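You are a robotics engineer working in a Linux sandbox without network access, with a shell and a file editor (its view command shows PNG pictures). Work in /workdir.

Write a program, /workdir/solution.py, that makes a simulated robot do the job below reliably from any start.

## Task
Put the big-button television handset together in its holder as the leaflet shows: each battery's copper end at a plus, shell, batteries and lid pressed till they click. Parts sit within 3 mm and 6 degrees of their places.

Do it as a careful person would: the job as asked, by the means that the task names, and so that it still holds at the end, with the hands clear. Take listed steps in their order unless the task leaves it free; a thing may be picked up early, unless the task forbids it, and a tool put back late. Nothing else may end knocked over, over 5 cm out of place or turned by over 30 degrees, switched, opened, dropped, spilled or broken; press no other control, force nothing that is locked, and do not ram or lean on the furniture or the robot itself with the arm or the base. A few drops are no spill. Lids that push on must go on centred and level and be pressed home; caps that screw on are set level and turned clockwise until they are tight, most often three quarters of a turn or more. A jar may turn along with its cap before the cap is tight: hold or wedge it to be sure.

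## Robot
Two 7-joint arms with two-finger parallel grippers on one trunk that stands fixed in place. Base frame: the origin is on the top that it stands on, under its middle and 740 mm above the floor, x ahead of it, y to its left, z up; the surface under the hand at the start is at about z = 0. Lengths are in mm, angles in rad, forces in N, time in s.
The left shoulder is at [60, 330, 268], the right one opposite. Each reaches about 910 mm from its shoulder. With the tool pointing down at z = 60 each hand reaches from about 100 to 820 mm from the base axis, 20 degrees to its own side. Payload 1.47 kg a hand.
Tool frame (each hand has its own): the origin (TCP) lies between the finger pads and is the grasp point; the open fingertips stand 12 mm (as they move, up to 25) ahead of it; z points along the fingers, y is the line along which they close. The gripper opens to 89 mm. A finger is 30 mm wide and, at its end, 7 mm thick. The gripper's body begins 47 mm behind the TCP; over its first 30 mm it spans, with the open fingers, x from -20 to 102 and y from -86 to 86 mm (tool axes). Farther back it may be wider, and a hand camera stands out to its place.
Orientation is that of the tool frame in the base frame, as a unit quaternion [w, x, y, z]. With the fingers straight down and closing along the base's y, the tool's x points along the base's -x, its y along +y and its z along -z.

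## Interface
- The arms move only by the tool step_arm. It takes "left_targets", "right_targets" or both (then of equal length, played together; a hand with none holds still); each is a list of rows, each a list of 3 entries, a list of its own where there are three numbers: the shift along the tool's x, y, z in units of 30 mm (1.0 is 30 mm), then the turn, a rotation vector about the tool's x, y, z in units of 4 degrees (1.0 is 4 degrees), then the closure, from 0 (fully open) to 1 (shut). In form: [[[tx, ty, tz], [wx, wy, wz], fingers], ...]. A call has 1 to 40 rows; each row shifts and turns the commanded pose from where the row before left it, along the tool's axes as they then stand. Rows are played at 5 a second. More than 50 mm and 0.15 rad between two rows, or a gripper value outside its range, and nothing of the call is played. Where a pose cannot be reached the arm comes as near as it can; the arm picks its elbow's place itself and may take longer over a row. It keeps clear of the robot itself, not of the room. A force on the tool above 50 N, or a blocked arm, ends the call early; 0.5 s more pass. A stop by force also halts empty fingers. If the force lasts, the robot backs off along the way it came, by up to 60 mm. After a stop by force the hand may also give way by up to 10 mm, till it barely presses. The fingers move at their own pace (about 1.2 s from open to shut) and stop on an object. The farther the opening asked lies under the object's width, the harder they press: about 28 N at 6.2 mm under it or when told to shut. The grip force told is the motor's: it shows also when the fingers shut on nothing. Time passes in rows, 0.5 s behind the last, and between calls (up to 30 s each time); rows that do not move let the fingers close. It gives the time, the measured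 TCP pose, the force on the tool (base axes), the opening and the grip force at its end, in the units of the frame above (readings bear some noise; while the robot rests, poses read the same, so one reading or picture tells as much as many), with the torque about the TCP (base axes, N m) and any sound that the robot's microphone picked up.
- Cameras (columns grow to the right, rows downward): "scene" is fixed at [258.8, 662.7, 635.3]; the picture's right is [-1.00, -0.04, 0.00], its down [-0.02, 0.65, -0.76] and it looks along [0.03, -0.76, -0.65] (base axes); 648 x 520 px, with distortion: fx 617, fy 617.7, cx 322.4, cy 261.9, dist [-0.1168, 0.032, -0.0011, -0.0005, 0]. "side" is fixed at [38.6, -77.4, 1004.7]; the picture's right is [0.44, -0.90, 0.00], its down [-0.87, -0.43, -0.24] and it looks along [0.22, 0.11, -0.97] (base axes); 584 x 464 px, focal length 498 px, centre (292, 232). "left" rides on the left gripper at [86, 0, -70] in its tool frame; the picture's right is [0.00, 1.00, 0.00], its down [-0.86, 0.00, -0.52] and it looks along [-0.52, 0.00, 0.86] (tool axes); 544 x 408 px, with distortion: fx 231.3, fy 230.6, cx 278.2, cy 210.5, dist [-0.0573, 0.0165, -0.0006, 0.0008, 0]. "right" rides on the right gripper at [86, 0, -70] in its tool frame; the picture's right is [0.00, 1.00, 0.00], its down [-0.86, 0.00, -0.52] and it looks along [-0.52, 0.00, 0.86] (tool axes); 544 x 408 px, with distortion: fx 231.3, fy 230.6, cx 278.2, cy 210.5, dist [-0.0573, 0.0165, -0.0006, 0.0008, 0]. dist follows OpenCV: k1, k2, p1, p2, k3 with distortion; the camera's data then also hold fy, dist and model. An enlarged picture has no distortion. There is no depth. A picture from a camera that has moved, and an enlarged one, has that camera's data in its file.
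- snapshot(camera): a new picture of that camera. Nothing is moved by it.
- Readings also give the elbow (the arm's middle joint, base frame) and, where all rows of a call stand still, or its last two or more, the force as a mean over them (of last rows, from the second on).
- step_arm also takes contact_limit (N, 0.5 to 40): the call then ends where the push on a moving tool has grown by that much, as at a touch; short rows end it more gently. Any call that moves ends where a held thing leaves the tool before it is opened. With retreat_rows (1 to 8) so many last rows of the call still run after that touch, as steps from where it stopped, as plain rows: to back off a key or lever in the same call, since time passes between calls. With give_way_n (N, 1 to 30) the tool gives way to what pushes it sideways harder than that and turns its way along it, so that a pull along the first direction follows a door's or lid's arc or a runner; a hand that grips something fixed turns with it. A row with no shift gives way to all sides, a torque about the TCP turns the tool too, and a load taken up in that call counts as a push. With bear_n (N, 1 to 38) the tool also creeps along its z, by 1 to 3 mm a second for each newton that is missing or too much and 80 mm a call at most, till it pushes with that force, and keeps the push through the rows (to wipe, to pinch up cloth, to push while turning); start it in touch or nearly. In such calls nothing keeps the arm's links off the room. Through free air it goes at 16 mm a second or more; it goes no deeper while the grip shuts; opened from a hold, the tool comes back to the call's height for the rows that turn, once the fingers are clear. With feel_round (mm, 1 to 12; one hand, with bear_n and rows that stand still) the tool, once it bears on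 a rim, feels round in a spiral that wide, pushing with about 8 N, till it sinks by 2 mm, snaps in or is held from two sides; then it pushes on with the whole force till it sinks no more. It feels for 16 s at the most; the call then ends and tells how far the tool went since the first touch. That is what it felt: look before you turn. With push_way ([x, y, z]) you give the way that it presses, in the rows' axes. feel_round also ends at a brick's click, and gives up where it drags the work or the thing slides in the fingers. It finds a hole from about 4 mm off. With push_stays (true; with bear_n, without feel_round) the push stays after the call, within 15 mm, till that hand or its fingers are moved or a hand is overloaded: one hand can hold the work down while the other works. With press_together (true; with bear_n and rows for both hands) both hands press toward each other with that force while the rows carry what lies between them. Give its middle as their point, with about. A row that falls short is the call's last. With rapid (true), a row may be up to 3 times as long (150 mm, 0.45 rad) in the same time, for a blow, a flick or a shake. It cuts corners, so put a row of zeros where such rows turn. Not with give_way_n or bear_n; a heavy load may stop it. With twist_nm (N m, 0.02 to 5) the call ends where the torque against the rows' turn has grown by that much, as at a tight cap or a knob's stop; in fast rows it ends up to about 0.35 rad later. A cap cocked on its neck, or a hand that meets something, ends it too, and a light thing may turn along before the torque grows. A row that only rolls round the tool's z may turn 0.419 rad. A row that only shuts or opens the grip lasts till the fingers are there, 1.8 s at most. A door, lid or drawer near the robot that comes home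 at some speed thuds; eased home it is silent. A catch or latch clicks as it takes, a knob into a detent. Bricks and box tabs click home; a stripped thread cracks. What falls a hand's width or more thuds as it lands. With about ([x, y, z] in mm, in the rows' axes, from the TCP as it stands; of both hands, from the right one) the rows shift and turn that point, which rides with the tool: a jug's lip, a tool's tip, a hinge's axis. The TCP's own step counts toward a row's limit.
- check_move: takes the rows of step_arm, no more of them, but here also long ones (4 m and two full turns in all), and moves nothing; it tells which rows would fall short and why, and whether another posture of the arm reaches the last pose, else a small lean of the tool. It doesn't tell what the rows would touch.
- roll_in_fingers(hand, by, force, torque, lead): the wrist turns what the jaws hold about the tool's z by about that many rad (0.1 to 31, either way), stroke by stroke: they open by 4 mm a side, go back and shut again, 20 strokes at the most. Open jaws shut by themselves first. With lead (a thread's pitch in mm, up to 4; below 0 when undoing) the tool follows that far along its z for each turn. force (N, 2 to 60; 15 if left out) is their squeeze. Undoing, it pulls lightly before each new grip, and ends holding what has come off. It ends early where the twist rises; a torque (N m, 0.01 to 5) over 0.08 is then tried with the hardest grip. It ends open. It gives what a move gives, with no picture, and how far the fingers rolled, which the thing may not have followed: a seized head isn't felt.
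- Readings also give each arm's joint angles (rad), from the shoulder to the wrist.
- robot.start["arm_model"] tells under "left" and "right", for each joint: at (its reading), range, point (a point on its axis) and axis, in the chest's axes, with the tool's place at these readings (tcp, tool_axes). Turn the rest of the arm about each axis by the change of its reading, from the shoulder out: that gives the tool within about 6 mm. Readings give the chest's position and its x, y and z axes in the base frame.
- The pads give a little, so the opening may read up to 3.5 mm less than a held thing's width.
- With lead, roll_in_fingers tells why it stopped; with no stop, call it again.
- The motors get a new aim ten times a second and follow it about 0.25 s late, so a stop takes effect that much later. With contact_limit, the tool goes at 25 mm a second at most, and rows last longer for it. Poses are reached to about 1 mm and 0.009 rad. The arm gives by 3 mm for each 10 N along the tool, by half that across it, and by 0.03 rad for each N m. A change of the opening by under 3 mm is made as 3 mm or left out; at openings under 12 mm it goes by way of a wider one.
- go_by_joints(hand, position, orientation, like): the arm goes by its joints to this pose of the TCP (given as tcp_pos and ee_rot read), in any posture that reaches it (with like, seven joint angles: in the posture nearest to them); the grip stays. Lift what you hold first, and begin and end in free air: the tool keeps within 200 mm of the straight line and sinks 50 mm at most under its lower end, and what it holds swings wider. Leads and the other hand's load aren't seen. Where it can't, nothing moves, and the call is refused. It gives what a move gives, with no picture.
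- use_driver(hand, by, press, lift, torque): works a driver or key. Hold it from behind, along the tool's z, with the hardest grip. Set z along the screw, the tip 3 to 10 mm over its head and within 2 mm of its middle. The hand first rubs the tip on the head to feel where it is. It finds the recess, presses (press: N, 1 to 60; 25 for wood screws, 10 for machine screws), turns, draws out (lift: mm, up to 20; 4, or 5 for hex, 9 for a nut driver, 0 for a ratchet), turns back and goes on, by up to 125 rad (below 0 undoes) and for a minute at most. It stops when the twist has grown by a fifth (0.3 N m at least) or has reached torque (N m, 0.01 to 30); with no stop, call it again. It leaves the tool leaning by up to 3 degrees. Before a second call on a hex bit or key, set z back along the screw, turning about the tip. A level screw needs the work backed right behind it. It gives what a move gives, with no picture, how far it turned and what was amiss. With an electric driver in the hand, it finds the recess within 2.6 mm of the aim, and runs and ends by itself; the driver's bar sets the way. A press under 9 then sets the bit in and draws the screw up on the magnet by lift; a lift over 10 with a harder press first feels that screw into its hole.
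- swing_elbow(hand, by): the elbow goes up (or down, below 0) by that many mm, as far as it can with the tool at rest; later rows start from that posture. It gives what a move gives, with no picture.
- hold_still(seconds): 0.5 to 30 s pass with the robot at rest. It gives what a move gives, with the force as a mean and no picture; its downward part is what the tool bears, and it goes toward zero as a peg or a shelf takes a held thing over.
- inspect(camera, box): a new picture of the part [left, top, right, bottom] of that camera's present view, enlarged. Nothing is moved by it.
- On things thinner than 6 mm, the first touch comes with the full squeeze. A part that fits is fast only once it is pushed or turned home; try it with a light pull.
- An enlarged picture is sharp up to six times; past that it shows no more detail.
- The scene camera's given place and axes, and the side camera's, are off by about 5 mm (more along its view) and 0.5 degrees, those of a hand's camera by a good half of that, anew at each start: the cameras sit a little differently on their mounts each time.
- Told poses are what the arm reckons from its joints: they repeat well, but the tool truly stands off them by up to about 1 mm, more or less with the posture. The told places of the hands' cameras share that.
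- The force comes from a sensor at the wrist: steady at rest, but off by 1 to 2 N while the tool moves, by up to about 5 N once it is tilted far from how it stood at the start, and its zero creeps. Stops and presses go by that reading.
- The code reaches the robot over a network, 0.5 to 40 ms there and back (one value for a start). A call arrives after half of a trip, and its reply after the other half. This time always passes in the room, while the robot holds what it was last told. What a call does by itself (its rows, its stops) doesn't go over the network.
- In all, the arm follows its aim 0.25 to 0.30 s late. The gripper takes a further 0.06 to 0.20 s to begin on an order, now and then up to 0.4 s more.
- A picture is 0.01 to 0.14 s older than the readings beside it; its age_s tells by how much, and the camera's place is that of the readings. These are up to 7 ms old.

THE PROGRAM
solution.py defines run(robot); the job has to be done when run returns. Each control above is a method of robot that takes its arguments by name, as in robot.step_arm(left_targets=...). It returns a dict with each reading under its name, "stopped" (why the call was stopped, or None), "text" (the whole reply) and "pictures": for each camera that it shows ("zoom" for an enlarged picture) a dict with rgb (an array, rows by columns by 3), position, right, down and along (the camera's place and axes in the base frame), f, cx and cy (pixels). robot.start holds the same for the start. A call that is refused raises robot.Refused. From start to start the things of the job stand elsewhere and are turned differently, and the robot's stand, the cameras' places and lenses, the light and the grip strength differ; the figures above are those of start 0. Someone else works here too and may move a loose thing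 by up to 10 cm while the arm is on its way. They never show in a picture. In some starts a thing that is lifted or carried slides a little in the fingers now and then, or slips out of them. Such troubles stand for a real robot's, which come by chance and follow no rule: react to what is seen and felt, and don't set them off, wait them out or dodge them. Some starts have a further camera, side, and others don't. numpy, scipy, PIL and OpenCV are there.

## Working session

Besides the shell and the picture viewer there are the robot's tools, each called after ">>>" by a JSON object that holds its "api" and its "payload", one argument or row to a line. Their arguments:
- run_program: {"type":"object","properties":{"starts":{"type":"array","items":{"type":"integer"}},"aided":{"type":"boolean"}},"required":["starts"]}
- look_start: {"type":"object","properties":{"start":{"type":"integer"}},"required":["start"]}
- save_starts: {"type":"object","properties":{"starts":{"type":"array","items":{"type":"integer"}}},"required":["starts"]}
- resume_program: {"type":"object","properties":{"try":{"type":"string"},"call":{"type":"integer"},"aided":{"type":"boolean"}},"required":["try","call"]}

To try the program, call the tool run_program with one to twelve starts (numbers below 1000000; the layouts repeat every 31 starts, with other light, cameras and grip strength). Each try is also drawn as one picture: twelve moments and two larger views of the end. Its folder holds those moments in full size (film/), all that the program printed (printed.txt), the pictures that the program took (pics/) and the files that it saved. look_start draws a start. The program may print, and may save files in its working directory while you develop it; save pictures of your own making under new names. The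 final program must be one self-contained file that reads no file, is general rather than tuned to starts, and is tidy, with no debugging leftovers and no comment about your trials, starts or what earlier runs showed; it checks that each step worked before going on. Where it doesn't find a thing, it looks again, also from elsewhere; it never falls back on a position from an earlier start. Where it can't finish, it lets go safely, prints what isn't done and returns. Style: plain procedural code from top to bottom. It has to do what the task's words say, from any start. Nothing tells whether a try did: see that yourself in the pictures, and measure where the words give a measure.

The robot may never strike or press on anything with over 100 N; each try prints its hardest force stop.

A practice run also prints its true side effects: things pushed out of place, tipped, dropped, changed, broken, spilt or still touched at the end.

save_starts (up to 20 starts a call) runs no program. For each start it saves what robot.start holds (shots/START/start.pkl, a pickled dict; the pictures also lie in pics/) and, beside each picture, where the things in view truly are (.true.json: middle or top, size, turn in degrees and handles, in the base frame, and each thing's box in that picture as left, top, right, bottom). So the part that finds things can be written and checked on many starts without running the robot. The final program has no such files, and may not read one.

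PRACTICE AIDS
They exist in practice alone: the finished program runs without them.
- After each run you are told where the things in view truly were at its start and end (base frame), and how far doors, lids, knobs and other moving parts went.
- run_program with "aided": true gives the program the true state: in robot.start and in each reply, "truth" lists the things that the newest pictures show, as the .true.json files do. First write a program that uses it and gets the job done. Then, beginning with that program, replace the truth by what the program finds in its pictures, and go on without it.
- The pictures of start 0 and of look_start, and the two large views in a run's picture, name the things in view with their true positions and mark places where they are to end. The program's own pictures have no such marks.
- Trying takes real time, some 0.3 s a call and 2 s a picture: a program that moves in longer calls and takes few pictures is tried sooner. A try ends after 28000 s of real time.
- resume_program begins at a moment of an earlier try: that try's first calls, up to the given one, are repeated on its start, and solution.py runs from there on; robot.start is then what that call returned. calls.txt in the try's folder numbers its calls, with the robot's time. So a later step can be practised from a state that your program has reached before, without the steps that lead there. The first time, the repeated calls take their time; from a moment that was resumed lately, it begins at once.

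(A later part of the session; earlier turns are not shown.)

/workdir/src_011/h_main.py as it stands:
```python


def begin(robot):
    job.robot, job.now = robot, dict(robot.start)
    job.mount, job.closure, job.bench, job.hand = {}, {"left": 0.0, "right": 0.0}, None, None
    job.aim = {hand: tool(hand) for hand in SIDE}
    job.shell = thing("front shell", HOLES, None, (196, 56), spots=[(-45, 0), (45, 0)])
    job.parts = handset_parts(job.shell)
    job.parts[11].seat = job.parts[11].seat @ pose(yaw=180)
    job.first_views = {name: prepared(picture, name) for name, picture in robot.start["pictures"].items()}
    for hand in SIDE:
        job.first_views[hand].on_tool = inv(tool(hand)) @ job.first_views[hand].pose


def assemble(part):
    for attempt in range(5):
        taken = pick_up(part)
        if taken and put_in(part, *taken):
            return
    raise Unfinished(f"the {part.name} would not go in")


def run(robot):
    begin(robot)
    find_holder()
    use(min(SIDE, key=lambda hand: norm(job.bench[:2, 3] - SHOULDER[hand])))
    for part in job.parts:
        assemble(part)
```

```bash
cd /workdir; cat src/a_head.py src/b_motion.py src/bb_models.py
```

```text
from itertools import product
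from types import SimpleNamespace

import cv2
import numpy as np
from numpy.linalg import inv, norm
from scipy.optimize import least_squares
from scipy.spatial.transform import Rotation

SIDE = {"left": 1, "right": -1}
SHOULDER = {"left": np.array([60.0, 330.0]), "right": np.array([60.0, -330.0])}
CAMERA = np.array([86.0, 0.0, -70.0])
CROSSING = 78
HAND_CORNERS = np.array([(115, 25, -50), (115, -25, -50), (115, 0, -90), (20, 65, -47), (20, -65, -47),
                         (-45, 0, -100), (-60, 0, -200), (0, 60, -200), (0, -60, -200), (60, 0, -200)])
job = SimpleNamespace()


class Unfinished(Exception):
    """The job cannot go on."""


# ---------------------------------------------------------------- poses

def pose(position=(0, 0, 0), yaw=0.0, pitch=0.0):
    """A 4 x 4 pose; the angles are in degrees."""
    out = np.eye(4)
    out[:3, :3] = Rotation.from_euler("ZY", [yaw, pitch], degrees=True).as_matrix()
    out[:3, 3] = position
    return out


def twist(shift=(0, 0, 0), turn=(0, 0, 0)):
    """A 4 x 4 pose from a shift and a rotation vector."""
    out = pose(shift)
    out[:3, :3] = Rotation.from_rotvec(turn).as_matrix()
    return out


def turn_of(frame):
    return Rotation.from_matrix(frame[:3, :3]).as_rotvec()


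def yaw_of(frame):
    """The heading of a frame, from its y axis, which pitching leaves alone."""
    return np.degrees(np.arctan2(-frame[0, 1], frame[1, 1]))


def apply(frame, points):
    return np.asarray(points, float) @ frame[:3, :3].T + frame[:3, 3]


def raised(frame, by):
    return pose((0, 0, by)) @ frame


def wrap(degrees, period=360):
    return (degrees + period / 2) % period - period / 2


def hand_pose(position, yaw, lean=0.0):
    """Fingers down, the camera looking towards yaw; a lean of 31 has it look straight down."""
    return pose(position, yaw, 180 + lean)


# ---------------------------------------------------------------- moving

def call(name, **arguments):
    reply = getattr(job.robot, name)(**arguments)
    job.now.update(reply)
    job.clicks += any(sound in str(reply.get("heard")) for sound in ("snap", "click"))
    return reply


def tool(hand):
    w, x, y, z = job.now[hand + "_ee_rot"]
    return twist(job.now[hand + "_tcp_pos"], Rotation.from_quat([x, y, z, w]).as_rotvec())


def rows_through(hand, frames):
    rows = []
    for here, there in zip([job.aim[hand], *frames], frames):
        step = inv(here) @ there
        rows.append([(step[:3, 3] / 30).tolist(), (np.degrees(turn_of(step)) / 4).tolist(), job.closure[hand]])
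    return rows


def winding(hand, frame):
    """How far the wrist is wound from the end of its range, in degrees."""
    out = frame[:2, 3] - SHOULDER[hand]
    return (SIDE[hand] * (yaw_of(frame) - np.degrees(np.arctan2(out[1], out[0]))) + 25) % 360 - 25


def line(start, goal, step, about=0.0):
    """The poses after start on the straight line to goal; it turns the way round that is nearer to about."""
    turn = about + wrap(yaw_of(goal) - yaw_of(start) - about)
    lean = turn_of(inv(pose(yaw=turn) @ start) @ goal)
    shift = goal[:3, 3] - start[:3, 3]
    count = int(max(norm(shift) / step, (abs(np.radians(turn)) + norm(lean)) / 0.14)) + 1
    frames = []
    for part in np.arange(1, count + 1) / count:
        frames.append(pose(yaw=part * turn) @ start @ twist(turn=part * lean))
        frames[-1][:3, 3] = start[:3, 3] + part * shift
    return frames


def path(hand, goals):
    """The poses from where the hand is by way of the goals, turning as the wrist's range allows."""
    frames = [job.aim[hand]]
    wound = np.degrees(job.now[hand + "_joint angles"][6]) + 160
    for goal in goals:
        frames += line(frames[-1], goal, 24 if job.closure[hand] == 1 else 48, SIDE[hand] * (winding(hand, goal) - wound))
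        wound = winding(hand, goal)
    return frames[1:]


def play(hand, frames, **options):
    """Plays the poses and keeps track of the arm's aim, which the tool follows only to a millimetre."""
    rows = rows_through(hand, frames)
    for first in range(0, len(rows), 40):
        reply = call("step_arm", **{hand + "_targets": rows[first:first + 40]}, **options)
        if reply["stopped"]:
            break
    error = inv(frames[-1]) @ tool(hand)
    trust = 1 if reply["stopped"] or norm(error[:3, 3]) > 1.6 else 0.35
    job.aim[hand] = frames[-1] @ twist(trust * error[:3, 3], trust * turn_of(error))
    return reply


def strain(hand, frame):
    """How unwelcome a hand pose is: 0 is easy, and above 100 it is hardly to be had."""
    wrist, corners = apply(frame, (0, 0, -245)), apply(frame, HAND_CORNERS)
    reach = norm(wrist[:2] - SHOULDER[hand])
    stretch = np.hypot(reach - 76, wrist[2] - 268) + 76
    cramped = max(260 + 0.35 * max(frame[2, 3] - 30, 0) - reach, 0)
    mast = 60 - norm(corners[:, :2], axis=1).min()
    cost = cramped + max(stretch - 620, 0) + 4 * max(mast, 0) + 0.3 * max(abs(winding(hand, frame) - 140) - 110, 0)
    if job.bench is not None:
        x, y, z = apply(inv(job.bench), corners).T
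        leaflet = np.minimum(y - 135 - 0.65 * z, 320 - abs(x))
        router = np.minimum(np.minimum(y - 125, x - 245), 180 - z)
        shoulder_by_wall = apply(inv(job.bench), (*SHOULDER[hand], 0))[1] > 45
        cost += 4 * max(leaflet.max(), router.max(), y.max() - 310, 0) + 2 * cramped * shoulder_by_wall
    return cost


def effort(hand, frame):
    """The strain of a pose, plus a little for the turn that leads there."""
    return strain(hand, frame) + 0.05 * abs(winding(hand, frame) - winding(hand, tool(hand)))


def raise_elbow(hand):
    """Keeps the elbow over the line from the shoulder to the wrist, away from the wall and the joints' limits."""
    out = apply(tool(hand), (0, 0, -245))[:2] - SHOULDER[hand]
    if abs(np.linalg.det([out / norm(out), job.now[hand + "_elbow"][:2] - SHOULDER[hand]])) > 45:
        call("swing_elbow", hand=hand, by=300)


def go(hand, goal, height=0.0):
    """Takes the hand to the goal by the way of least strain, crossing with the TCP at that height or more."""
    raise_elbow(hand)
    here = job.aim[hand]
    start, end = raised(here, max(height - here[2, 3], 0)), raised(goal, max(height - goal[2, 3], 0))
    ways = [[]]
    spots = [start[:3, 3], end[:3, 3]]
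    if job.bench is not None:
        spots.append(apply(job.bench, (0, -40, max(start[2, 3], end[2, 3]))))
    for spot in spots:
        ways.append([pose(spot - frame[:3, 3]) @ frame for frame in (start, end)])
    paths = []
    for way in ways:
        goals = [start, *way, end, goal]
        paths.append(path(hand, [b for a, b in zip([here] + goals, goals) if not np.allclose(a, b)]) + [goal])
    frames = min(paths, key=lambda frames: max(strain(hand, frame) for frame in frames) + 0.3 * len(frames))
    return not play(hand, frames)["stopped"] and norm(tool(hand)[:3, 3] - goal[:3, 3]) < 4


def slide(hand, goal):
    """A short, straight move."""
    play(hand, line(job.aim[hand], goal, 12) + [goal])


def lift(hand, by):
    slide(hand, raised(job.aim[hand], by))


def creep(hand, goal, limit=4.0):
    """Moves gently towards the goal, up to the first touch; gives how far above it the hand ends."""
    play(hand, line(job.aim[hand], goal, 2.0) + [goal], contact_limit=limit)
    return tool(hand)[2, 3] - goal[2, 3]


def bear(hand, force, rows, **options):
    """Pushes along the fingers with that force; gives the reply."""
    return play(hand, [job.aim[hand]] * rows, bear_n=force, **options)


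def set_opening(hand, opening):
    job.closure[hand] = float(np.clip(1 - opening / 89, 0, 1))
    play(hand, [job.aim[hand]])


def viewpoint(point, distance, yaw, lean=0.0, sight=(-0.3, 0, 0.954)):
    """The hand pose that shows the point along that line of sight, given in the tool's axes."""
    frame = hand_pose((0, 0, 0), yaw, lean)
    frame[:3, 3] = point - apply(frame, CAMERA + distance * np.array(sight) / norm(sight))
    return frame


def park(hand):
    """Takes a hand up and out of the other's way."""
    spots = [hand_pose((*(SHOULDER[hand] + 370 * pose(yaw=way)[:2, 0]), 300), way + 30 * SIDE[hand])
             for way in range(-75, 76, 15)]
    work = apply(job.bench, (0, -40, 0))[:2]
    spot = min(spots, key=lambda frame: strain(hand, frame) - min(norm(frame[:2, 3] - work), 600))
    if norm(tool(hand)[:3, 3] - spot[:3, 3]) > 20:
        go(hand, spot, 200)

# ---------------------------------------------------------------- what the things look like
# A model is a list of convex prisms. A prism's tint is the change of colour on crossing its edge inwards.

DARK, LIGHT = (-0.58, -0.58, -0.58), (0.58, 0.58, 0.58)
WOOD, GREY, TEAL, GREEN = (1, 0, -1), (-1, 0, 1), (-1, 0.6, 0.4), (-1, 1, 0)


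def prism(corners, top, height=0.0, tint=(0, 0, 0), axes=np.eye(4)):
    return SimpleNamespace(corners=np.array(corners, float), top=top, bottom=top - height, tint=tint, axes=axes)


def oblong(length, width, x=0.0, y=0.0, radius=0.0):
    corners = []
    for quarter, (i, j) in enumerate([(1, 1), (-1, 1), (-1, -1), (1, -1)]):
        for angle in np.pi / 2 * (quarter + np.linspace(0, 1, 6 if radius else 1)):
            corners.append((x + i * (length / 2 - radius) + radius * np.cos(angle),
                            y + j * (width / 2 - radius) + radius * np.sin(angle)))
    return corners


def disc(diameter, x=0.0, y=0.0):
    return [(x + diameter / 2 * np.cos(a), y + diameter / 2 * np.sin(a)) for a in np.arange(28) * np.pi / 14]


def button(cap, flange, stem):
    return [prism(cap, 6, 4.9), prism(flange, 7.25, 1.25), prism(stem, 15.05, 7.8), prism(disc(5.35), 15.5, tint=DARK)]


SQUARE = button(oblong(12, 12), oblong(16, 16), oblong(8, 8))
ROCKER = button(oblong(26, 11), oblong(30, 15), oblong(14, 8))
ROUND = button(disc(14), disc(18), oblong(8, 8))
BIG = button(disc(24), disc(28), oblong(12, 12))
BOARD = [prism(oblong(184, 48), 1.6, tint=GREEN), prism(oblong(20, 16, -2), 10.6, 9),
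         prism(disc(5, 86, -13), 1.6), prism(disc(5, -86), 1.6),
         *[prism(disc(3.3, 75.4, 5.9 * k), 1.6, tint=LIGHT) for k in range(-3, 4)]]
BACK = [prism(oblong(196, 56, radius=7), 20, 20), prism(oblong(50, 30, 40), 20, tint=LIGHT),
        prism(oblong(47, 39, -49.5), 20)]
BATTERY = [prism(disc(10.1), 11.5, 33.2, TEAL, pose(pitch=90)), prism(disc(10.1), 21.7, 10.2, WOOD, pose(pitch=90))]
LID = [prism(oblong(54.7, 44.7), 3, 2.6)]
HOLES = [prism(outline, 16.7, tint=WOOD) for outline in (
    disc(15, 73, 11), oblong(27, 12, 40, 12.5), oblong(27, 12, 40, -12.5), disc(25, 2),
    *[oblong(13, 13, x, y) for x in (-58, -30) for y in (-12.5, 12.5)])]
RIM = [prism(oblong(190, 3, 0, y), 23, 6) for y in (-26.5, 26.5)] + [
    prism(oblong(3, 50, x), 23, 6) for x in (-96.5, 96.5)]
POSTS = [prism(disc(size, x, y), top, height) for x, y in ((86, -13), (-86, 0))
         for size, top, height in ((8, 27, 10), (4, 32, 5))]
PEGS = [prism(oblong(5, 4, x, y), 0, 5) for x in (-13, 13) for y in (-8, 8)]
HOLDER = [prism(oblong(222, 82), 23, 23)]


def thing(name, model, colour, patch, seat=(0, 0, 0), **more):
    """A part of the handset.

    colour, patch: the hue and saturation (None is grey) and the size that it shows from above
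    base, seat: the part that it goes into, and where
    covers: whether it hides its base when it is held over it
    foot, rest: its height on the bare table, and where it is laid out
    handle, tips, shallow: where along it and how high on it the fingertips go, and how much higher they may stay
    widths, play: what the fingers close on, by the hand's turn against it, and how much wider they come down
    entry, release: how far above its seat it begins to go in, and is let go
    leeway: how much higher than that it may be let go
    press: the height of its top, if it has to be pressed till it clicks
    spots: where to look at it closely"""
    plain = dict(base=None, covers=True, foot=0.0, rest=0.0, handle=0, play=14, shallow=2.2, symmetry=360, entry=6,
                 release=-0.5, leeway=3, press=None, spots=[(0, 0)], place=None, held=None, seated=False, failed=[])
    return SimpleNamespace(name=name, model=model, colour=colour, patch=np.array(patch), seat=pose(seat),
                           **{**plain, **more})


def handset_parts(shell):
    """The parts in the leaflet's order."""
    key = dict(base=shell, covers=False, tips=9.5, shallow=3.3, release=3.2, leeway=1.5)
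    stem = dict(key, symmetry=90, widths={0: 8, 90: 8})
    rocker = dict(key, symmetry=180, widths={0: 8, 90: 14})
    back = thing("back shell", BACK, None, (196, 56), (0, 0, 23), base=shell, widths={0: 56}, tips=7, entry=13,
                 press=20, spots=[(-55, 0), (50, 0)])
    cell = dict(base=back, foot=5.25, rest=5.25, widths={0: 10.5, 90: 44}, play=7, tips=-3, shallow=1.6, entry=11,
                release=9.5, leeway=1.5, press=5.25)
    parts = [
        thing("round button", ROUND, (1, 0.7), (18, 18), (73, 11, 11), **stem),
        thing("first rocker", ROCKER, None, (30, 15), (40, 12.5, 11), **rocker),
        thing("second rocker", ROCKER, None, (30, 15), (40, -12.5, 11), **rocker),
        thing("big button", BIG, (265, 0.55), (28, 28), (2, 0, 11), **dict(stem, widths={0: 12, 90: 12})),
        thing("orange button", SQUARE, (23, 0.83), (16, 16), (-30, 12.5, 11), **stem),
        thing("green button", SQUARE, (127, 0.45), (16, 16), (-30, -12.5, 11), **stem),
        thing("yellow button", SQUARE, (47, 0.88), (16, 16), (-58, 12.5, 11), **stem),
        thing("blue button", SQUARE, (222, 0.65), (16, 16), (-58, -12.5, 11), **stem),
        thing("circuit board", BOARD, (140, 0.42), (184, 48), (0, 0, 27), base=shell, rest=12, handle=-2,
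              widths={0: 16, 90: 20}, tips=3.2, spots=[(-60, 0), (60, 0)]),
        back,
        thing("first battery", BATTERY, (178, 0.42), (33, 10), (-49.5, -7.2, 14.25), **cell),
        thing("second battery", BATTERY, (178, 0.42), (33, 10), (-49.5, 7.2, 14.25), **cell),
        thing("battery lid", LID, None, (55, 45), (-49.5, 0, 20), base=back, foot=3.7, rest=17.8,
              widths={0: 45, 90: 55}, tips=-1, shallow=1.6, release=0, leeway=2.6, press=3.4)]
    parts[11].seat = parts[11].seat @ pose(yaw=180)
    return parts
```

```bash
cd /workdir; cat src/c_camera.py src/d_fit.py src/e_find.py
```

```text
# ---------------------------------------------------------------- pictures

def camera_pose(picture):
    axes = np.c_[picture["right"], picture["down"], picture["along"]]
    return twist(picture["position"], Rotation.from_matrix(axes).as_rotvec())


def tip_length(opening):
    """How far the fingertips stand ahead of the TCP."""
    return np.interp(opening, (27, 45, 62, 89), (25.3, 23.4, 20.6, 12.2))


def in_front(camera):
    """The fingers that stand in a hand camera's view, as a list of model and frame."""
    if camera not in SIDE:
        return []
    tip, gap = tip_length(job.now[camera + "_opening"]), job.now[camera + "_opening"] + 3
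    fingers = [prism(oblong(33, thickness, 0, side * (gap + thickness) / 2), tip - back, 40)
               for side in (-1, 1) for thickness, back in ((7, -0.5), (13, 7), (40, 35))]
    return [(fingers + [prism(oblong(70, 170), -40, 60)], tool(camera))]


def prepared(picture, camera):
    """A picture with its camera's pose and lens, corrected by the calibration."""
    mount, lens = job.mount.get(camera, (np.eye(4), 1.0))
    smooth = cv2.GaussianBlur(picture["rgb"].astype(np.float32), (0, 0), 1.0)
    return SimpleNamespace(
        rgb=picture["rgb"], smooth=smooth, grain=1.5 + 1.5 * np.median(norm(smooth[2:] - smooth[:-2], axis=2)),
        camera=camera, pose=camera_pose(picture) @ mount, dist=picture.get("dist"), in_front=in_front(camera),
        focal=lens * np.array([picture["f"], picture.get("fy", picture["f"])]),
        centre=np.array([picture["cx"], picture["cy"]]))


def project(picture, points):
    local = apply(inv(picture.pose), points)
    depth = np.maximum(local[..., 2], 1e-3)
    x, y = np.clip(local[..., 0] / depth, -2, 2), np.clip(local[..., 1] / depth, -2, 2)
    if picture.dist is not None:
        k1, k2, p1, p2, k3 = picture.dist
        r2 = x * x + y * y
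        radial = 1 + r2 * (k1 + r2 * (k2 + r2 * k3))
        x, y = (x * radial + 2 * p1 * x * y + p2 * (r2 + 2 * x * x),
                y * radial + 2 * p2 * x * y + p1 * (r2 + 2 * y * y))
    return np.stack([x, y], -1) * picture.focal + picture.centre


def snapshot(camera):
    return prepared(job.robot.snapshot(camera=camera)["pictures"][camera], camera)


def hand_view(hand):
    """Where a hand's camera looks now, without a new picture."""
    view = SimpleNamespace(**vars(job.first_views[hand]))
    view.pose = tool(hand) @ job.first_views[hand].on_tool @ job.mount[hand][0]
    return view


def enlarge(view, point, span):
    """An enlarged picture, about span mm wide, of what the view shows round the point."""
    size = np.array(view.rgb.shape[1::-1])
    width = span * view.focal[0] / apply(inv(view.pose), point)[2]
    half = np.clip(width / size[0], 1 / 6, 0.9) * size / 2
    middle = np.clip(project(view, point), half, size - half)
    box = np.r_[middle - half, middle + half].round().astype(int).tolist()
    return prepared(job.robot.inspect(camera=view.camera, box=box)["pictures"]["zoom"], view.camera)

# ---------------------------------------------------------------- fitting models to pictures

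def hidden(points, eye, model):
    """Which points a prism of the model hides from the eye; all in the model's frame."""
    out = np.zeros(len(points), bool)
    for solid in model:
        if solid.top > solid.bottom:
            start, end = apply(inv(solid.axes), points), apply(inv(solid.axes), eye)
            sides = np.roll(solid.corners, -1, 0) - solid.corners
            sides = sides[:, ::-1] * (1, -1) / norm(sides, axis=1)[:, None]
            faces = np.vstack([np.c_[sides, np.zeros(len(sides))], (0, 0, 1), (0, 0, -1)])
            limits = np.r_[(sides * solid.corners).sum(1), solid.top, -solid.bottom] - 0.15
            slope = (end - start) @ faces.T + 1e-9
            crossing = (limits - start @ faces.T) / slope
            out |= np.where(slope < 0, crossing, 0).max(1) < np.where(slope > 0, crossing, 1).min(1)
    return out


def prism_edges(solid, eye):
    """Rows of point, outward normal across the line of sight and tint along the edges of a prism."""
    eye = apply(inv(solid.axes), eye)
    low, high = [np.c_[solid.corners, np.full(len(solid.corners), z)] for z in (solid.bottom, solid.top)]
    starts, ends = high, np.roll(high, -1, 0)
    if solid.top > solid.bottom:
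        facing = np.cross(ends - high, eye - high)[:, 2] < 0
        upright = (facing != np.roll(facing, 1)) | (len(high) == 4)
        starts, ends = np.vstack([starts, low, low[upright]]), np.vstack([ends, np.roll(low, -1, 0), high[upright]])
    lengths = norm(ends - starts, axis=1)
    counts = np.ceil(np.minimum(lengths / 1.4, 2.2 * np.sqrt(lengths))).astype(int)
    parts = np.concatenate([(np.arange(count) + 1) / (count + 1) for count in counts])
    along = np.repeat(ends - starts, counts, 0)
    points = np.repeat(starts, counts, 0) + parts[:, None] * along
    normals = np.cross(points - eye, along)
    outward = np.where((normals * (points - (low + high).mean(0) / 2)).sum(1) < 0, -1, 1)
    normals *= (outward / norm(normals, axis=1))[:, None]
    return np.c_[apply(solid.axes, points), normals @ solid.axes[:3, :3].T, np.tile(solid.tint, (len(points), 1))]


def visible_edges(picture, model, frame):
    eye = apply(inv(frame), picture.pose[:3, 3])
    edges = np.vstack([prism_edges(solid, eye) for solid in model])
    pixels = project(picture, apply(frame, edges[:, :3]))
    edges = edges[((pixels > 5) & (pixels < np.array(picture.rgb.shape[1::-1]) - 6)).all(1)]
    for other, place in [(model, frame), *picture.in_front]:
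        points = apply(inv(place) @ frame, edges[:, :3])
        edges = edges[~hidden(points, apply(inv(place), picture.pose[:3, 3]), other)]
    return edges[:, :3], edges[:, 3:6], edges[:, 6:]


def sample(image, pixels):
    flat = pixels.reshape(len(pixels), -1, 2).astype(np.float32)
    return cv2.remap(image, flat, None, cv2.INTER_LINEAR, borderMode=cv2.BORDER_REPLICATE).reshape(
        *pixels.shape[:-1], 3)


def contrast(change, tints):
    """The strength of edges from the change of colour across them (edge, trial, colour)."""
    tinted = np.maximum((change * tints[:, None]).sum(2), 0)
    return np.where(tints.any(1)[:, None], tinted, norm(change, axis=2))


def pixel_size(picture, frame):
    return norm(frame[:3, 3] - picture.pose[:3, 3]) / picture.focal[0]


def search(picture, model, frames, span):
    """Of the frames, each shifted level by up to span mm, the one whose edges the picture shows best."""
    ticks = np.linspace(-span, span, 17)
    shifts = np.stack(np.meshgrid(ticks, ticks, [0]), -1).reshape(-1, 3)
    blur = max(span / 14 / pixel_size(picture, frames[0]), 1)
    image = cv2.GaussianBlur(picture.rgb.astype(np.float32), (0, 0), blur)
    best, most = frames[0], 0
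    for frame in frames:
        points, normals, tints = visible_edges(picture, model, frame)
        if len(points) > 10:
            some = slice(None, None, len(points) // 150 + 1)
            points, normals = apply(frame, points[some]), normals[some] @ frame[:3, :3].T
            across = project(picture, points + 0.1 * normals) - project(picture, points)
            across *= (blur / norm(across, axis=1))[:, None]
            pixels = project(picture, points[:, None] + shifts)
            change = sample(image, pixels - across[:, None]) - sample(image, pixels + across[:, None])
            strength = contrast(change, tints[some])
            scores = (strength / (strength + 10)).mean(0)
            if scores.max() > most:
                best, most = pose(shifts[scores.argmax()]) @ frame, scores.max()
    return best


def edge_offsets(picture, model, frame, reach):
    """For each edge point: how a twist of the frame moves it, and how far off the picture shows it (or nan)."""
    points, normals, tints = visible_edges(picture, model, frame)
    if len(points) == 0:
        return np.zeros((0, 7))
    pixels = project(picture, apply(frame, points))
    across = (project(picture, apply(frame, points + 0.01 * normals)) - pixels) * 100
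    scale = norm(across, axis=1)
    across /= scale[:, None]
    count = int(np.clip(reach * np.median(scale), 3, 50))
    ticks = np.arange(-count - 1, count + 2)
    strips = (pixels[:, None, None] + ticks[:, None, None] * across[:, None, None]
              + np.arange(-2, 3)[:, None] * (across[:, ::-1] * (1, -1))[:, None, None])
    colours = sample(picture.smooth, strips).mean(2)
    strength = contrast(colours[:, :-2] - colours[:, 2:], tints)
    peaks = (strength[:, 1:-1] >= np.maximum(strength[:, :-2], strength[:, 2:])) & (strength[:, 1:-1] > picture.grain)
    index = (peaks * np.sqrt(strength[:, 1:-1]) * np.exp(-(ticks[2:-2] / count) ** 2)).argmax(1)
    before, peak, after = [strength[np.arange(len(points)), index + k] for k in range(3)]
    offsets = ticks[index + 2] + (after - before) / np.maximum(2 * (2 * peak - before - after), 1e-6)
    return np.c_[normals, np.cross(points, normals), np.where(peaks.any(1), offsets / scale, np.nan)]


def fit(pictures, model, frame, freedom, reach=1.5):
    """Moves the frame till the model's edges lie on those in the pictures; gives it and the share that do.

    freedom is how far it may be off along (mm) and about (degrees) its own axes."""
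    stiffness = (np.array(freedom) * np.repeat([1, np.pi / 180], 3)) ** -2.0
    close = max(0.25, 1.2 * max(pixel_size(picture, frame) for picture in pictures))
    moved = np.zeros(6)
    for within in np.geomspace(max(reach, 2 * close), 2 * close, 6):
        edges = np.vstack([edge_offsets(picture, model, frame, within) for picture in pictures])
        seen = edges[~np.isnan(edges[:, 6])]
        if len(seen) < 20:
            return frame, 0.0
        levers, offsets, step = seen[:, :6], seen[:, 6], np.zeros(6)
        for spread in within * np.array([0.7, 0.5, 0.35, 0.35]):
            weights = (1 + ((offsets - levers @ step) / spread) ** 2) ** -2 / spread ** 2 / 4
            step = np.linalg.solve(levers.T * weights @ levers + np.diag(stiffness),
                                   levers.T * weights @ offsets - stiffness * moved)
        frame, moved = frame @ twist(step[:3], step[3:]), moved + step
    return frame, (abs(offsets - levers @ step) < close).sum() / len(edges)

# ---------------------------------------------------------------- finding things

def height_of(part):
    """The height in its own frame at which a part shows its colour."""
    return 0.0 if part.model is BATTERY else min(part.model[0].top + 2, 20)


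def on_level(view, pixels, z):
    """The points at height z that the view shows at these pixels."""
    matrix = np.vstack([np.c_[np.diag(view.focal), view.centre], (0, 0, 1)])
    lens = np.zeros(5) if view.dist is None else np.array(view.dist, float)
    rays = cv2.undistortPoints(np.array(pixels, float).reshape(-1, 1, 2), matrix, lens)[:, 0]
    rays = np.c_[rays, np.ones(len(rays))] @ view.pose[:3, :3].T
    return view.pose[:3, 3] + rays * ((z - view.pose[2, 3]) / np.minimum(rays[:, 2:], -0.05))


def in_work_area(view, point):
    """Whether a point lies on the table before the leaflet and is not behind the fingers."""
    for model, frame in view.in_front:
        if hidden(apply(inv(frame), [point]), apply(inv(frame), view.pose[:3, 3]), model)[0]:
            return False
    if job.bench is None:
        return norm(point) < 1000
    x, y, _ = apply(inv(job.bench), point)
    return -460 < x < 400 and -380 < y < (330 if x < -200 else 175)


def patches(view, part):
    """Frames of the patches in the view that have about the part's colour and size, the likeliest first."""
    white = np.median(view.smooth[:250].reshape(-1, 3), 0).astype(np.float32)
    hue, saturation, value = cv2.split(cv2.cvtColor(view.rgb / white, cv2.COLOR_RGB2HSV))
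    if part.colour is None:
        masks = [(saturation < 0.28) & (value < limit) for limit in (0.45, 0.55, 0.65, 0.75)]
    else:
        masks = [(abs(wrap(hue - part.colour[0])) < 13) & (saturation > share * part.colour[1])
                 for share in (0.5, 0.75)]
    found = []
    for mask in masks:
        for contour in cv2.findContours(mask.astype(np.uint8), cv2.RETR_LIST, cv2.CHAIN_APPROX_SIMPLE)[0]:
            if cv2.contourArea(contour, True) < -6:
                outline = on_level(view, contour, part.rest + height_of(part))[:, :2].astype(np.float32)
                centre, size, angle = cv2.minAreaRect(outline)
                misfit = abs((np.sort(size)[::-1] - part.patch) / (9 + 0.14 * part.patch)).max()
                filled = cv2.contourArea(outline) / (size[0] * size[1] + 1)
                if misfit < 1 and filled > 0.55 and in_work_area(view, (*centre, part.rest)):
                    found.append((misfit - filled, pose((*centre, part.rest), angle + 90 * (size[0] < size[1]))))
    frames = []
    for misfit, frame in sorted(found, key=lambda entry: entry[0]):
        if all(norm(frame[:3, 3] - other[:3, 3]) > 9 for other in frames):
            frames.append(frame)
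    return frames


def along_sight(picture, point, z):
    """The point at height z that the picture shows in the same spot as the given one."""
    eye = picture.pose[:3, 3]
    return eye + (point - eye) * (z - eye[2]) / (point[2] - eye[2])


def lies(picture, part, frame):
    """The ways in which a part that shows at that frame may be lying, each with its freedom."""
    if part.model is BATTERY:
        return [(pose(along_sight(picture, frame[:3, 3], z), yaw_of(frame), slope),
                 (5, 5, 0.2 + bool(slope), 0.01, 0.1 + bool(slope), 10))
                for z, slope in ((5.25, 0), (13.25, 0), (9.9, 12.7), (9.9, -12.7))]
    return [(frame, (5, 5, 5 if part is job.shell else 0.15, 0.1, 0.1, 10))]


def match(pictures, part, frame, turns, span):
    """The best fit of a part that lies within span mm of the frame, turned about so far; gives frame and share."""
    fits = []
    for lying, freedom in lies(pictures[0], part, frame):
        frames = [pose(lying[:3, 3], turn) @ pose(-lying[:3, 3]) @ lying for turn in turns]
        fits.append(fit(pictures, part.model, search(pictures[0], part.model, frames, span), freedom, 2.2))
    return max(fits, key=lambda entry: entry[1])


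def identify(view, part, patch):
    """Fits the part to an enlarged picture of a patch; gives its frame and how well it fits."""
    picture = enlarge(view, apply(patch, (0, 0, height_of(part))), 1.2 * part.patch[0] + 40)
    if part.model is BATTERY:
        return max((match([picture], part, patch @ pose(yaw=turn) @ pose((5, 0, 0)), range(-12, 13, 4), 8)
                    for turn in (0, 180)), key=lambda entry: entry[1])
    turns = range(0, part.symmetry, 10)
    if part.symmetry == 360:
        turns = [turn + skew for turn in (0, 180) for skew in range(-6, 7, 2)]
    return match([picture], part, patch, turns, 7 + 0.02 * part.patch[0])
```

```bash
cd /workdir; cat src/f_look.py src/g_work.py
```

```text
def level(frame):
    return pose((*frame[:2, 3], 0), yaw_of(frame))


def search_views():
    """Views in which to look for the holder: those of the start, then new ones from high up."""
    yield from [job.first_views[name] for name in ("scene", "right", "left", "side") if name in job.first_views]
    for way in (-45, 0, 45):
        for hand in SIDE:
            yaw = way * SIDE[hand]
            go(hand, hand_pose((*(SHOULDER[hand] + 380 * pose(yaw=yaw)[:2, 0]), 330), yaw), 330)
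            yield snapshot(hand)
            yield snapshot("scene")


def shell_in(view):
    """The front shell's frame as the view shows it, or None."""
    for patch in patches(view, job.shell)[:3]:
        frame, share = identify(view, job.shell, patch)
        if share > 0.5:
            return frame
    return None


def find_holder():
    for view in search_views():
        frame = shell_in(view)
        if frame is not None:
            job.bench = level(frame)
            return
    raise Unfinished("the front shell was not found")


def close_ups(part, frame, span=0):
    """Enlarged pictures of a part that is taken to be at that frame."""
    span = max(span, min(part.patch[0] + 40, 110))
    return [enlarge(hand_view(job.hand), apply(frame, (*spot, height_of(part))), span) for spot in part.spots]


def shell_model():
    """What there is to see of the front shell."""
    return [hole for hole, part in zip(HOLES, job.parts) if not part.seated] + RIM + POSTS


def calibrate(hand):
    """Finds how the hand's camera really sits, and the shell's true place, from views of the shell."""
    job.mount[hand] = (np.eye(4), 1.0)
    model, middle = shell_model(), pose((0, 0, 17))
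    out = job.bench[:2, 3] - SHOULDER[hand]
    shots = []
    for wound, distance, sight in ((40, 260, (-0.3, 0, 1)), (100, 170, (-0.6, 0.35, 1)), (200, 170, (-0.5, -0.3, 1)),
                                   (150, 220, (-0.2, 0.3, 1))):
        yaw = np.degrees(np.arctan2(out[1], out[0])) + SIDE[hand] * wound
        views = [viewpoint(apply(job.bench, (0, 0, 17)), distance, yaw + turn, 0, sight)
                 for turn in (0, 15, -15, 30, -30, 45, -45)]
        go(hand, min(views, key=lambda frame: max(strain(hand, frame), 10)), 100)
        if not shots and len(job.mount) == 1:
            seen = shell_in(snapshot(hand))
            job.bench = job.bench if seen is None else level(seen)
        pictures = close_ups(job.shell, job.bench)
        frame = search(pictures[0], model, [job.bench], 8)
        frame, share = fit(pictures, model, frame, (5, 5, 5, 1, 1, 2), 2.5)
        if share > 0.5:
            shots.append((pictures, frame))
    if len(shots) < 2:
        del job.mount[hand]
        return

    def misfit(x):
        errors = [x / (3, 3, 4, 0.4, 0.4, 0.4, 0.5, 50, 50, 0.7, 50)]
        for pictures, frame in shots:
            seen = inv(pictures[0].pose) @ frame @ middle
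            seen[2, 3] *= 1 + x[6] / 100
            error = inv(job.bench @ pose(x[7:10], x[10]) @ middle) @ pictures[0].pose @ twist(
                x[:3], np.radians(x[3:6])) @ seen
            errors += [error[:3, 3] / 0.2, np.degrees(turn_of(error)) / (0.2, 0.2, 0.06)]
        return np.concatenate(errors)

    job.bench = level(job.bench)
    x = least_squares(misfit, np.zeros(11)).x
    job.mount[hand] = (twist(x[:3], np.radians(x[3:6])), 1 + x[6] / 100)
    job.shell.place = job.bench = job.bench @ pose(x[7:10], x[10])


def use(hand):
    """Makes this the working hand."""
    if hand != job.hand:
        park("left" if hand == "right" else "right")
        job.hand = hand


def calibrate_hands():
    """Calibrates the camera of each hand that reaches the holder, the nearer one last."""
    for hand in sorted(SIDE, key=lambda hand: -norm(job.bench[:2, 3] - SHOULDER[hand])):
        if min(strain(hand, job.bench @ hand_pose((0, 0, 100), yaw)) for yaw in range(0, 360, 90)) < 10:
            use(hand)
            calibrate(hand)
    if not job.mount:
        raise Unfinished("no hand's camera shows the front shell")
    if job.hand not in job.mount:
        use(*job.mount)


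def note_parts(view):
    """Notes the places of those missing parts that the view shows."""
    for part in job.parts:
        if part.seated or part.place is not None:
            continue
        taken = [other.place[:2, 3] for other in job.parts if other.place is not None and other.model is part.model]
        free = [patch for patch in patches(view, part) if all(norm(patch[:2, 3] - spot) > 20 for spot in taken)
                and (abs(apply(inv(job.bench), patch[:3, 3])[:2]) > (111, 41)).any()]
        for patch in free[:4]:
            frame, share = identify(view, part, patch)
            if share > 0.6:
                if part.model is LID and abs(wrap(yaw_of(frame) - yaw_of(job.bench))) > 90:
                    frame = frame @ pose(yaw=180)
                part.place = frame
                break


def look_for(part):
    """Looks over the table, from one place after another, till the part shows."""
    hand = job.hand
    for spot in ((0, -120), (0, 60), (-190, -20), (190, -60), (-170, -170), (60, -220), (-200, 130), (0, 0)):
        point = apply(job.bench, (*spot, 0))
        views = [viewpoint(point, 340, yaw_of(job.bench) + turn, lean) for turn in range(0, 360, 30) for lean in (15, 0)]
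        view = min(views, key=lambda frame: effort(hand, frame) + 10 * abs(np.cos(np.radians(yaw_of(frame) - yaw_of(job.bench)))))
        if strain(hand, view) < 60:
            job.closure[hand] = 0.0
            go(hand, view, 100)
            note_parts(snapshot(hand))
            if part.place is not None:
                return
    raise Unfinished(f"the {part.name} was not found")

# ---------------------------------------------------------------- taking parts

def grip(part, turn, lean=0):
    """The hand's pose in the frame of a part that it holds, turned and leaning that far against it."""
    fingertips = hand_pose((part.handle, 0, part.tips + 0.06 * abs(lean)), turn, lean)
    return fingertips @ pose((0, 0, -tip_length(part.widths[turn % 180])))


def surroundings(part):
    """The models and frames of the things that stand about a part."""
    things = [(other.model, other.place) for other in job.parts if other is not part and other.place is not None]
    if part.model is BATTERY and 12.5 < part.place[2, 3] < 14:
        things.append((PEGS, part.place))
    return things + [(HOLDER, job.bench)]


def covered(points, things):
    """The share of the points that lie in or under one of the things."""
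    return np.any([hidden(apply(inv(frame), points), apply(inv(frame), (0, 0, 1e5)), model)
                   for model, frame in things], 0).mean()


def crowding(part, turn):
    """The share of the open fingers' footprint that other things stand in."""
    half = part.widths[turn % 180] / 2
    footprint = [(x, side * (half + y), tip_length(2 * half) + 1)
                 for x in np.linspace(-18, 18, 9) for side in (-1, 1) for y in (3, 8, 13, 18)]
    return covered(apply(part.place @ grip(part, turn), footprint), surroundings(part))


def best_way(part):
    """The best hand, turn and lean for taking a part and, where it fits several ways round, the best seat."""
    options = []
    seats = [part.seat @ pose(yaw=way) for way in range(0, 360, part.symmetry)]
    for turn in [turn + half for turn in part.widths for half in (0, 180)]:
        crowded = (500 * crowding(part, turn) + 0.6 * part.widths[turn % 180]
                   + 30 * sum((turn - failed[1]) % 180 == 0 for failed in part.failed))
        for hand, lean, seat in product(job.mount, (0, 22, -22) if part.rest == part.foot else (0,), seats):
            start, end = part.place @ grip(part, turn, lean), part.base.place @ seat @ grip(part, turn)
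            cost = (effort(hand, start) + strain(hand, end) + 0.08 * abs(winding(hand, start) - winding(hand, end))
                    + crowded + 60 * (hand != job.hand) + 4 * abs(lean) + 50 * part.failed.count((hand, turn)))
            options.append((cost, hand, turn, lean, seat))
    return min(options, key=lambda option: option[0])[1:]


def plan(part):
    hand, part.turn, part.lean, part.seat = best_way(part)
    part.grip, part.width = grip(part, part.turn, part.lean), part.widths[part.turn % 180]
    use(hand)


def hover(frame, opening):
    """Takes the empty hand to where its camera shows what lies under that pose."""
    job.closure[job.hand] = 1 - opening / 89
    return go(job.hand, raised(frame, 35), CROSSING)


def locate(part):
    """Takes a close look at a loose part and tells whether it is still there."""
    frame, share = match(close_ups(part, part.place), part, part.place, (-4, 0, 4), 7)
    part.place = frame if share > 0.45 else None
    return part.place is not None


def holding(part):
    """Whether the fingers, told to shut, stand at the part's width."""
    set_opening(job.hand, 0)
    return abs(job.now[job.hand + "_opening"] - part.width) < 3


def grasp(part):
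    """Comes down on a part with open fingers and shuts them; tells whether they hold it."""
    hand, goal = job.hand, part.place @ part.grip
    job.closure[hand] = 1 - (part.width + part.play) / 89
    slide(hand, raised(goal, 14))
    if creep(hand, goal) > part.shallow:
        return False
    part.held = inv(part.grip)
    part.held[[0, 2], 3] = (inv(tool(hand)) @ part.place)[[0, 2], 3]
    return holding(part)


def let_go(part):
    set_opening(job.hand, max(job.now[job.hand + "_opening"], part.width) + 8)
    part.held = None
    lift(job.hand, 30)


def pick_up(part):
    """Finds a part and takes it; tells whether that worked."""
    if part.place is None:
        look_for(part)
    plan(part)
    if part.covers and hover(part.base.place @ part.seat @ grip(part, part.turn), 60):
        measure_base(part)
    if hover(part.place @ part.grip, part.width + 20):
        if not locate(part) or crowding(part, part.turn) > crowding(part, best_way(part)[1]) + 0.05:
            return False
        if grasp(part):
            return True
        let_go(part)
    part.failed.append((job.hand, part.turn))
    return False


def free_spot(part):
    """A place on the bare table where the part is easy to take."""
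    def cost(frame):
        room = [(x, y, 1 - part.foot) for x, y in product(*[np.linspace(-1, 1, 9) * (size / 2 + 30)
                                                            for size in part.patch])]
        return (2000 * covered(apply(frame, room), surroundings(part)) + strain(job.hand, frame @ part.grip)
                + strain(job.hand, frame @ grip(part, part.turn)) + 0.05 * norm(frame[:2, 3] - part.place[:2, 3]))

    far_end = 80 - part.patch[0] / 2
    spots = [apply(job.bench, (x, y, part.foot)) for x in np.arange(-200, far_end, 20) for y in range(-190, 31, 20)]
    return min((pose(spot, yaw_of(part.place)) for spot in spots), key=cost)


def set_down(part):
    """Sets the held part down on the bare table; if it has been lost, it is to be looked for."""
    place = free_spot(part)
    goal = place @ inv(part.held)
    part.place = None
    if holding(part):
        go(job.hand, raised(goal, 15), CROSSING)
    if holding(part):
        creep(job.hand, raised(goal, -1))
        part.place = pose((*(tool(job.hand) - goal)[:2, 3], 0)) @ place
    let_go(part)


# ---------------------------------------------------------------- putting parts in

def sits_well(part):
    """Looks at the held part and tells whether it still sits in the fingers as it was taken."""
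    frame = tool(job.hand) @ part.held
    along, across = np.roll((2, 0.4), part.turn % 180 // 90)
    seen, share = fit(close_ups(part, frame), part.model, frame, (along, across, 0.1, 0.2, 0.2, 0.2), 2)
    return share > 0.3 and norm(seen[:3, 3] - frame[:3, 3]) < 1.8


def measure_base(part):
    """Brings the place of what the part goes into up to date, if the camera shows enough of it."""
    base = part.base
    pictures = close_ups(part, base.place @ part.seat, 120)
    for picture in pictures:
        picture.in_front += [(other.model, other.place) for other in job.parts if other.seated and other.base is base]
        if part.held is not None:
            picture.in_front.append((part.model, tool(job.hand) @ part.held))
    model = shell_model() if base is job.shell else base.model
    frame, share = fit(pictures, model, base.place, (1.5, 1.5, 0.3, 0.02, 0.02, 0.4), 2)
    if share > 0.4:
        base.place = frame


def lower_in(part):
    """Lowers the held part into its seat, feeling for it if need be; tells whether it got there."""
    hand, goal = job.hand, part.base.place @ part.seat @ inv(part.held)
    slide(hand, raised(goal, part.entry + 2))
    if creep(hand, raised(goal, part.release)) > part.leeway:
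        bear(hand, 6, 5, feel_round=3)
    return tool(hand)[2, 3] - goal[2, 3] - part.release < part.leeway + 0.4


def in_place(part):
    """Looks at a part that has been let go and tells whether it lies in its seat."""
    seat = part.base.place @ part.seat
    hover(seat @ part.grip, part.width + 24)
    part.place, share = fit(close_ups(part, seat), part.model, seat, (2, 2, 0.3, 0.3, 0.3, 3), 2.5)
    error = inv(seat) @ part.place
    return share > (0.4 if part.press else 0.6) and norm(error[:3, 3]) < 2.8 and abs(yaw_of(error)) < 4.5


def press_home(part, clicks):
    """Presses on a part with shut fingers till more than so many clicks have been heard."""
    hand = job.hand
    top = min((hand_pose(apply(part.place, (0, 0, part.press + 24.3)), yaw_of(part.place) + turn)
               for turn in (0, 180)), key=lambda frame: effort(hand, frame))
    set_opening(hand, 0)
    go(hand, raised(top, 12))
    creep(hand, raised(top, -2))
    for force in (12, 22, 30, 38):
        bear(hand, force, 8)
        if job.clicks > clicks:
            break
    lift(hand, 30)
    return job.clicks > clicks


def put_in(part):
    """Carries the held part to its seat and puts it in; tells whether it is home."""
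    clicks = job.clicks
    above = raised(part.base.place @ part.seat, part.entry + 5) @ inv(part.held)
    if not (go(job.hand, above, CROSSING) and sits_well(part)):
        set_down(part)
        return False
    if not part.covers:
        measure_base(part)
    if not lower_in(part):
        lift(job.hand, 15)
        set_down(part)
        return False
    let_go(part)
    if not in_place(part):
        return False
    return part.press is None or (press_home(part, clicks) and in_place(part))
```

```bash
cd /workdir; cat src/h_main.py src/x_debug.py; cat rs.py ins.py fv.py ed.py
```

```text
# ---------------------------------------------------------------- the job

def begin(robot):
    job.robot, job.now = robot, dict(robot.start)
    job.mount, job.closure, job.bench, job.hand, job.clicks = {}, {"left": 0.0, "right": 0.0}, None, None, 0
    job.aim = {hand: tool(hand) for hand in SIDE}
    job.shell = thing("front shell", HOLES, None, (196, 56), spots=[(-45, 0), (45, 0)])
    job.parts = handset_parts(job.shell)
    job.back = job.parts[9]
    job.first_views = {name: prepared(picture, name) for name, picture in robot.start["pictures"].items()}
    for hand in SIDE:
        job.first_views[hand].on_tool = inv(tool(hand)) @ job.first_views[hand].pose


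def assemble(part):
    """Takes a part and puts it in; one that could only be had at a slant is first set down in the clear."""
    for _ in range(10):
        if not pick_up(part):
            continue
        if part.lean:
            set_down(part)
        elif put_in(part):
            part.seated = True
            return
    raise Unfinished(f"the {part.name} would not go in")


def withdraw():
    """Sets down what is held and takes the hand clear."""
    for part in job.parts:
        if part.held is not None:
            set_down(part)
    if job.hand:
        park(job.hand)


def run(robot):
    begin(robot)
    try:
        find_holder()
        calibrate_hands()
        for part in job.parts:
            if not part.seated:
                assemble(part)
        print("The handset is put together.")
    except (Unfinished, robot.Refused) as trouble:
        print(f"Stopped: {trouble}. Not fitted:", ", ".join(part.name for part in job.parts if not part.seated))
    withdraw()

# ======== development only
import pickle,time,sys,copy
np.set_printoptions(precision=2,suppress=True,linewidth=170)
_log=open('log.txt','w'); _n=[0]; _calls=[0]
def log(*a): print(f"[{_calls[0]} {job.now['time_s']:.0f}s]",*a,file=_log,flush=True)
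def fs(f):
    return f"({f[0,3]:.2f},{f[1,3]:.2f},{f[2,3]:.2f} y{yaw_of(f):.2f} t{np.degrees(np.arcsin(f[2,0])):.1f},{np.degrees(np.arcsin(f[2,1])):.1f})"
def fb(f): return fs(f if job.bench is None else inv(job.bench)@f)
_fit=fit
def fit(pictures,model,frame,freedom,reach=1.5):
    f,sh=_fit(pictures,model,frame,freedom,reach); _n[0]+=1
    name=next((k for k,v in globals().items() if v is model),'shell')
    log(f'fit#{_n[0]}',(sys._getframe(1).f_code.co_name if sys._getframe(1).f_code.co_name!='match' else sys._getframe(2).f_code.co_name),name,f'{sh:.2f}',fb(f),'d',fs(inv(frame)@f))
    ims=[]
    for p in pictures:
        im=(np.clip(p.rgb[:,:,::-1]/255*1.3,0,1)**0.7*255).astype(np.uint8).copy()
        pts=visible_edges(p,model,f)[0]
        for u in project(p,apply(f,pts)): cv2.circle(im,tuple(np.round(u*4).astype(int).tolist()),3,(0,255,255),-1,cv2.LINE_AA,2)
        ims.append(im)
    if SAVE: pickle.dump(([{**{k:v for k,v in vars(p).items() if k not in('smooth','rgb')},'png':cv2.imencode('.png',p.rgb)[1]} for p in pictures],name,model,frame,freedom,reach,f,job.bench,tool(job.hand or 'left')),open(f'fit{_n[0]:03d}.pkl','wb'))
    cv2.imwrite(f'fit{_n[0]:03d}.jpg',np.hstack(ims))
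    return f,sh
class _Robot:
    def __init__(s,r): s.r=r; s.start=r.start; s.Refused=r.Refused
    def __getattr__(s,k):
        def f(**a):
            r=getattr(s.r,k)(**a); _calls[0]+=1
            if k not in('inspect','snapshot','check_move'):
                h=a.get('hand') or ('left' if 'left_targets' in a else 'right' if 'right_targets' in a else job.hand); job.now.update(r)
                o={x:y for x,y in a.items() if 'targets' not in x}
                ex={x:y for x,y in r.items() if not x.startswith(('left','right','chest','head','stop')) and x not in('text','pictures','time_s','stopped','truth')}
                fr=sys._getframe(1); names=[]
                while fr and len(names)<5: names.append(fr.f_code.co_name); fr=fr.f_back
                log(k[:4],h[0],'/'.join(n for n in names if n not in('call','play','w'))[:24],len(a.get(h+'_targets',[])),fb(tool(h)),'F',np.round(r[h+'_force'],1),'o',r[h+'_opening'],"J%.1f,%.1f,%.1f"%tuple(r[h+'_joint angles'][:3]),o or '',(r['stopped'] or '').split('; the comm')[0],str(ex or '').replace('\n',' '))
            return r
        return f
def _wrap(name):
    g=globals()[name]
    def w(*a,**k):
        if name=='pick_up': save_state()
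        r=g(*a,**k)
        if name=='go' and not r: log('GO FAILED',a[0],fb(a[1]),'at',fb(tool(a[0])),np.round(job.now[a[0]+'_joint angles'],2),job.now[a[0]+'_elbow'],job.now['text'][:300])
        if name=='calibrate' and a[0] in job.mount: m=job.mount[a[0]]; log('mount',m[0][:3,3],np.degrees(turn_of(m[0])),round(m[1],4),'bench',fs(job.bench))
        if name=='plan': log('==== plan',a[0].name,job.hand,a[0].turn,a[0].lean,fb(a[0].place))
        if name in('locate','grasp','sits_well','lower_in','in_place','press_home') and not r:
            log('!!!! FAILED',name,a[0].name); print(_calls[0],name,a[0].name,f'fit{_n[0]}',end='; ')
        if name=='go' and not r: print(_calls[0],'go',str(job.now['stopped']).split('): ')[-1][:22],end='; ')
        if name=='set_down': print(_calls[0],'set_down',a[0].name,end='; ')
        return r
    globals()[name]=w
def save_state():
    fv={k:{a:(b if a not in('rgb','smooth') else b.shape) for a,b in vars(v).items()} for k,v in job.first_views.items()}
    pickle.dump(dict(mount=job.mount,closure=job.closure,aim=job.aim,bench=job.bench,hand=job.hand,fv=fv,parts=[{k:getattr(p,k) for k in('place','seated','seat')} for p in [job.shell]+job.parts]),open(f'state{_calls[0]:04d}.pkl','wb'))
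def load_state(robot,S):
    job.robot,job.now=robot,dict(robot.start)
    job.shell=thing("front shell", HOLES, None, (196, 56), spots=[(-45, 0), (45, 0)]); job.parts=handset_parts(job.shell)
    job.back=job.parts[9]; job.clicks=0
    for k in('mount','closure','aim','bench','hand'): setattr(job,k,S[k])
    job.first_views={k:SimpleNamespace(**{**v,'rgb':np.zeros(v['rgb'],np.uint8)}) for k,v in S['fv'].items()}
    for p,d in zip([job.shell]+job.parts,S['parts']): vars(p).update(d)
SAVE=False
for _k in('go','calibrate','plan','pick_up','locate','grasp','sits_well','lower_in','in_place','press_home','set_down'): _wrap(_k)
_run=run
def run(robot): _run(_Robot(robot))
"""rs.py RUN CALL [body.py]: build a solution that resumes from a saved state"""
import sys,base64,subprocess,glob
run,call=sys.argv[1],int(sys.argv[2])
S=base64.b64encode(open(f'runs/{run}/state{call:04d}.pkl','rb').read()).decode()
body=open(sys.argv[3]).read() if len(sys.argv)>3 else ''
open('/tmp/extra.py','w').write(f'''
import base64
def begin(robot):
    load_state(robot,pickle.loads(base64.b64decode("{S}")))
    _calls[0]={call}; job.now.setdefault('time_s',0); call("hold_still",seconds=0.5)
def find_holder(): pass
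def calibrate_hands(): pass
'''+body)
subprocess.run(['./mk.sh','/tmp/extra.py'])
import sys,re
for run in sys.argv[1:]:
    out=[];cur=None
    for l in open(f'runs/{run}/log.txt'):
        if '==== plan' in l:
            m=re.search(r'plan (.*) (left|right) (\d+)',l); cur=[m[1].split()[0][:4]+m[2][0]+m[3]]; out.append(cur)
        elif cur is None: continue
        elif 'feel_round' in l: cur.append('FEEL'+('' if 'it sank' in l else '?'))
        elif 'fit#' in l and 'sits_well' in l:
            m=re.search(r'sits_well \w+ ([\d.]+).* d \(([-\d.]+),([-\d.]+)',l); cur.append(f'h{float(m[2]):.1f},{float(m[3]):.1f}')
        elif 'fit#' in l and 'measure_base' in l:
            m=re.search(r'measure_base \w+ ([\d.]+).* d \(([-\d.]+),([-\d.]+)',l); cur.append(f'b{m[1][1:]}')
        elif 'fit#' in l and 'in_place' in l:
            m=re.search(r'in_place \w+ ([\d.]+).* d \(([-\d.]+),([-\d.]+),([-\d.]+) y([-\d.]+)',l); cur.append(f'p{float(m[2]):.1f},{float(m[3]):.1f},{float(m[5]):.0f}d')
        elif 'snap' in l: cur.append('snap'+(re.search(r"bear_n': (\d+)",l) or [0,''])[1])
    print(run,' | '.join(' '.join(c) for c in out))
import sys
from mont import mont
d=sys.argv[1]; ns=sys.argv[4:]
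mont([f'runs/{d}/fit{int(n):03d}.jpg' for n in ns],int(sys.argv[2]),int(sys.argv[3]),'v/a.png',ns)
def sub(f,a,b,n=1):
    f='/workdir/src/'+f+'.py'; s=open(f).read(); assert a in s,(f,a); open(f,'w').write(s.replace(a,b) if n==0 else s.replace(a,b,n))
def cut(f,a,b,new):
    f='/workdir/src/'+f+'.py'; s=open(f).read(); i=s.index(a); j=s.index(b,i+1) if b else len(s); open(f,'w').write(s[:i]+new+s[j:])
```

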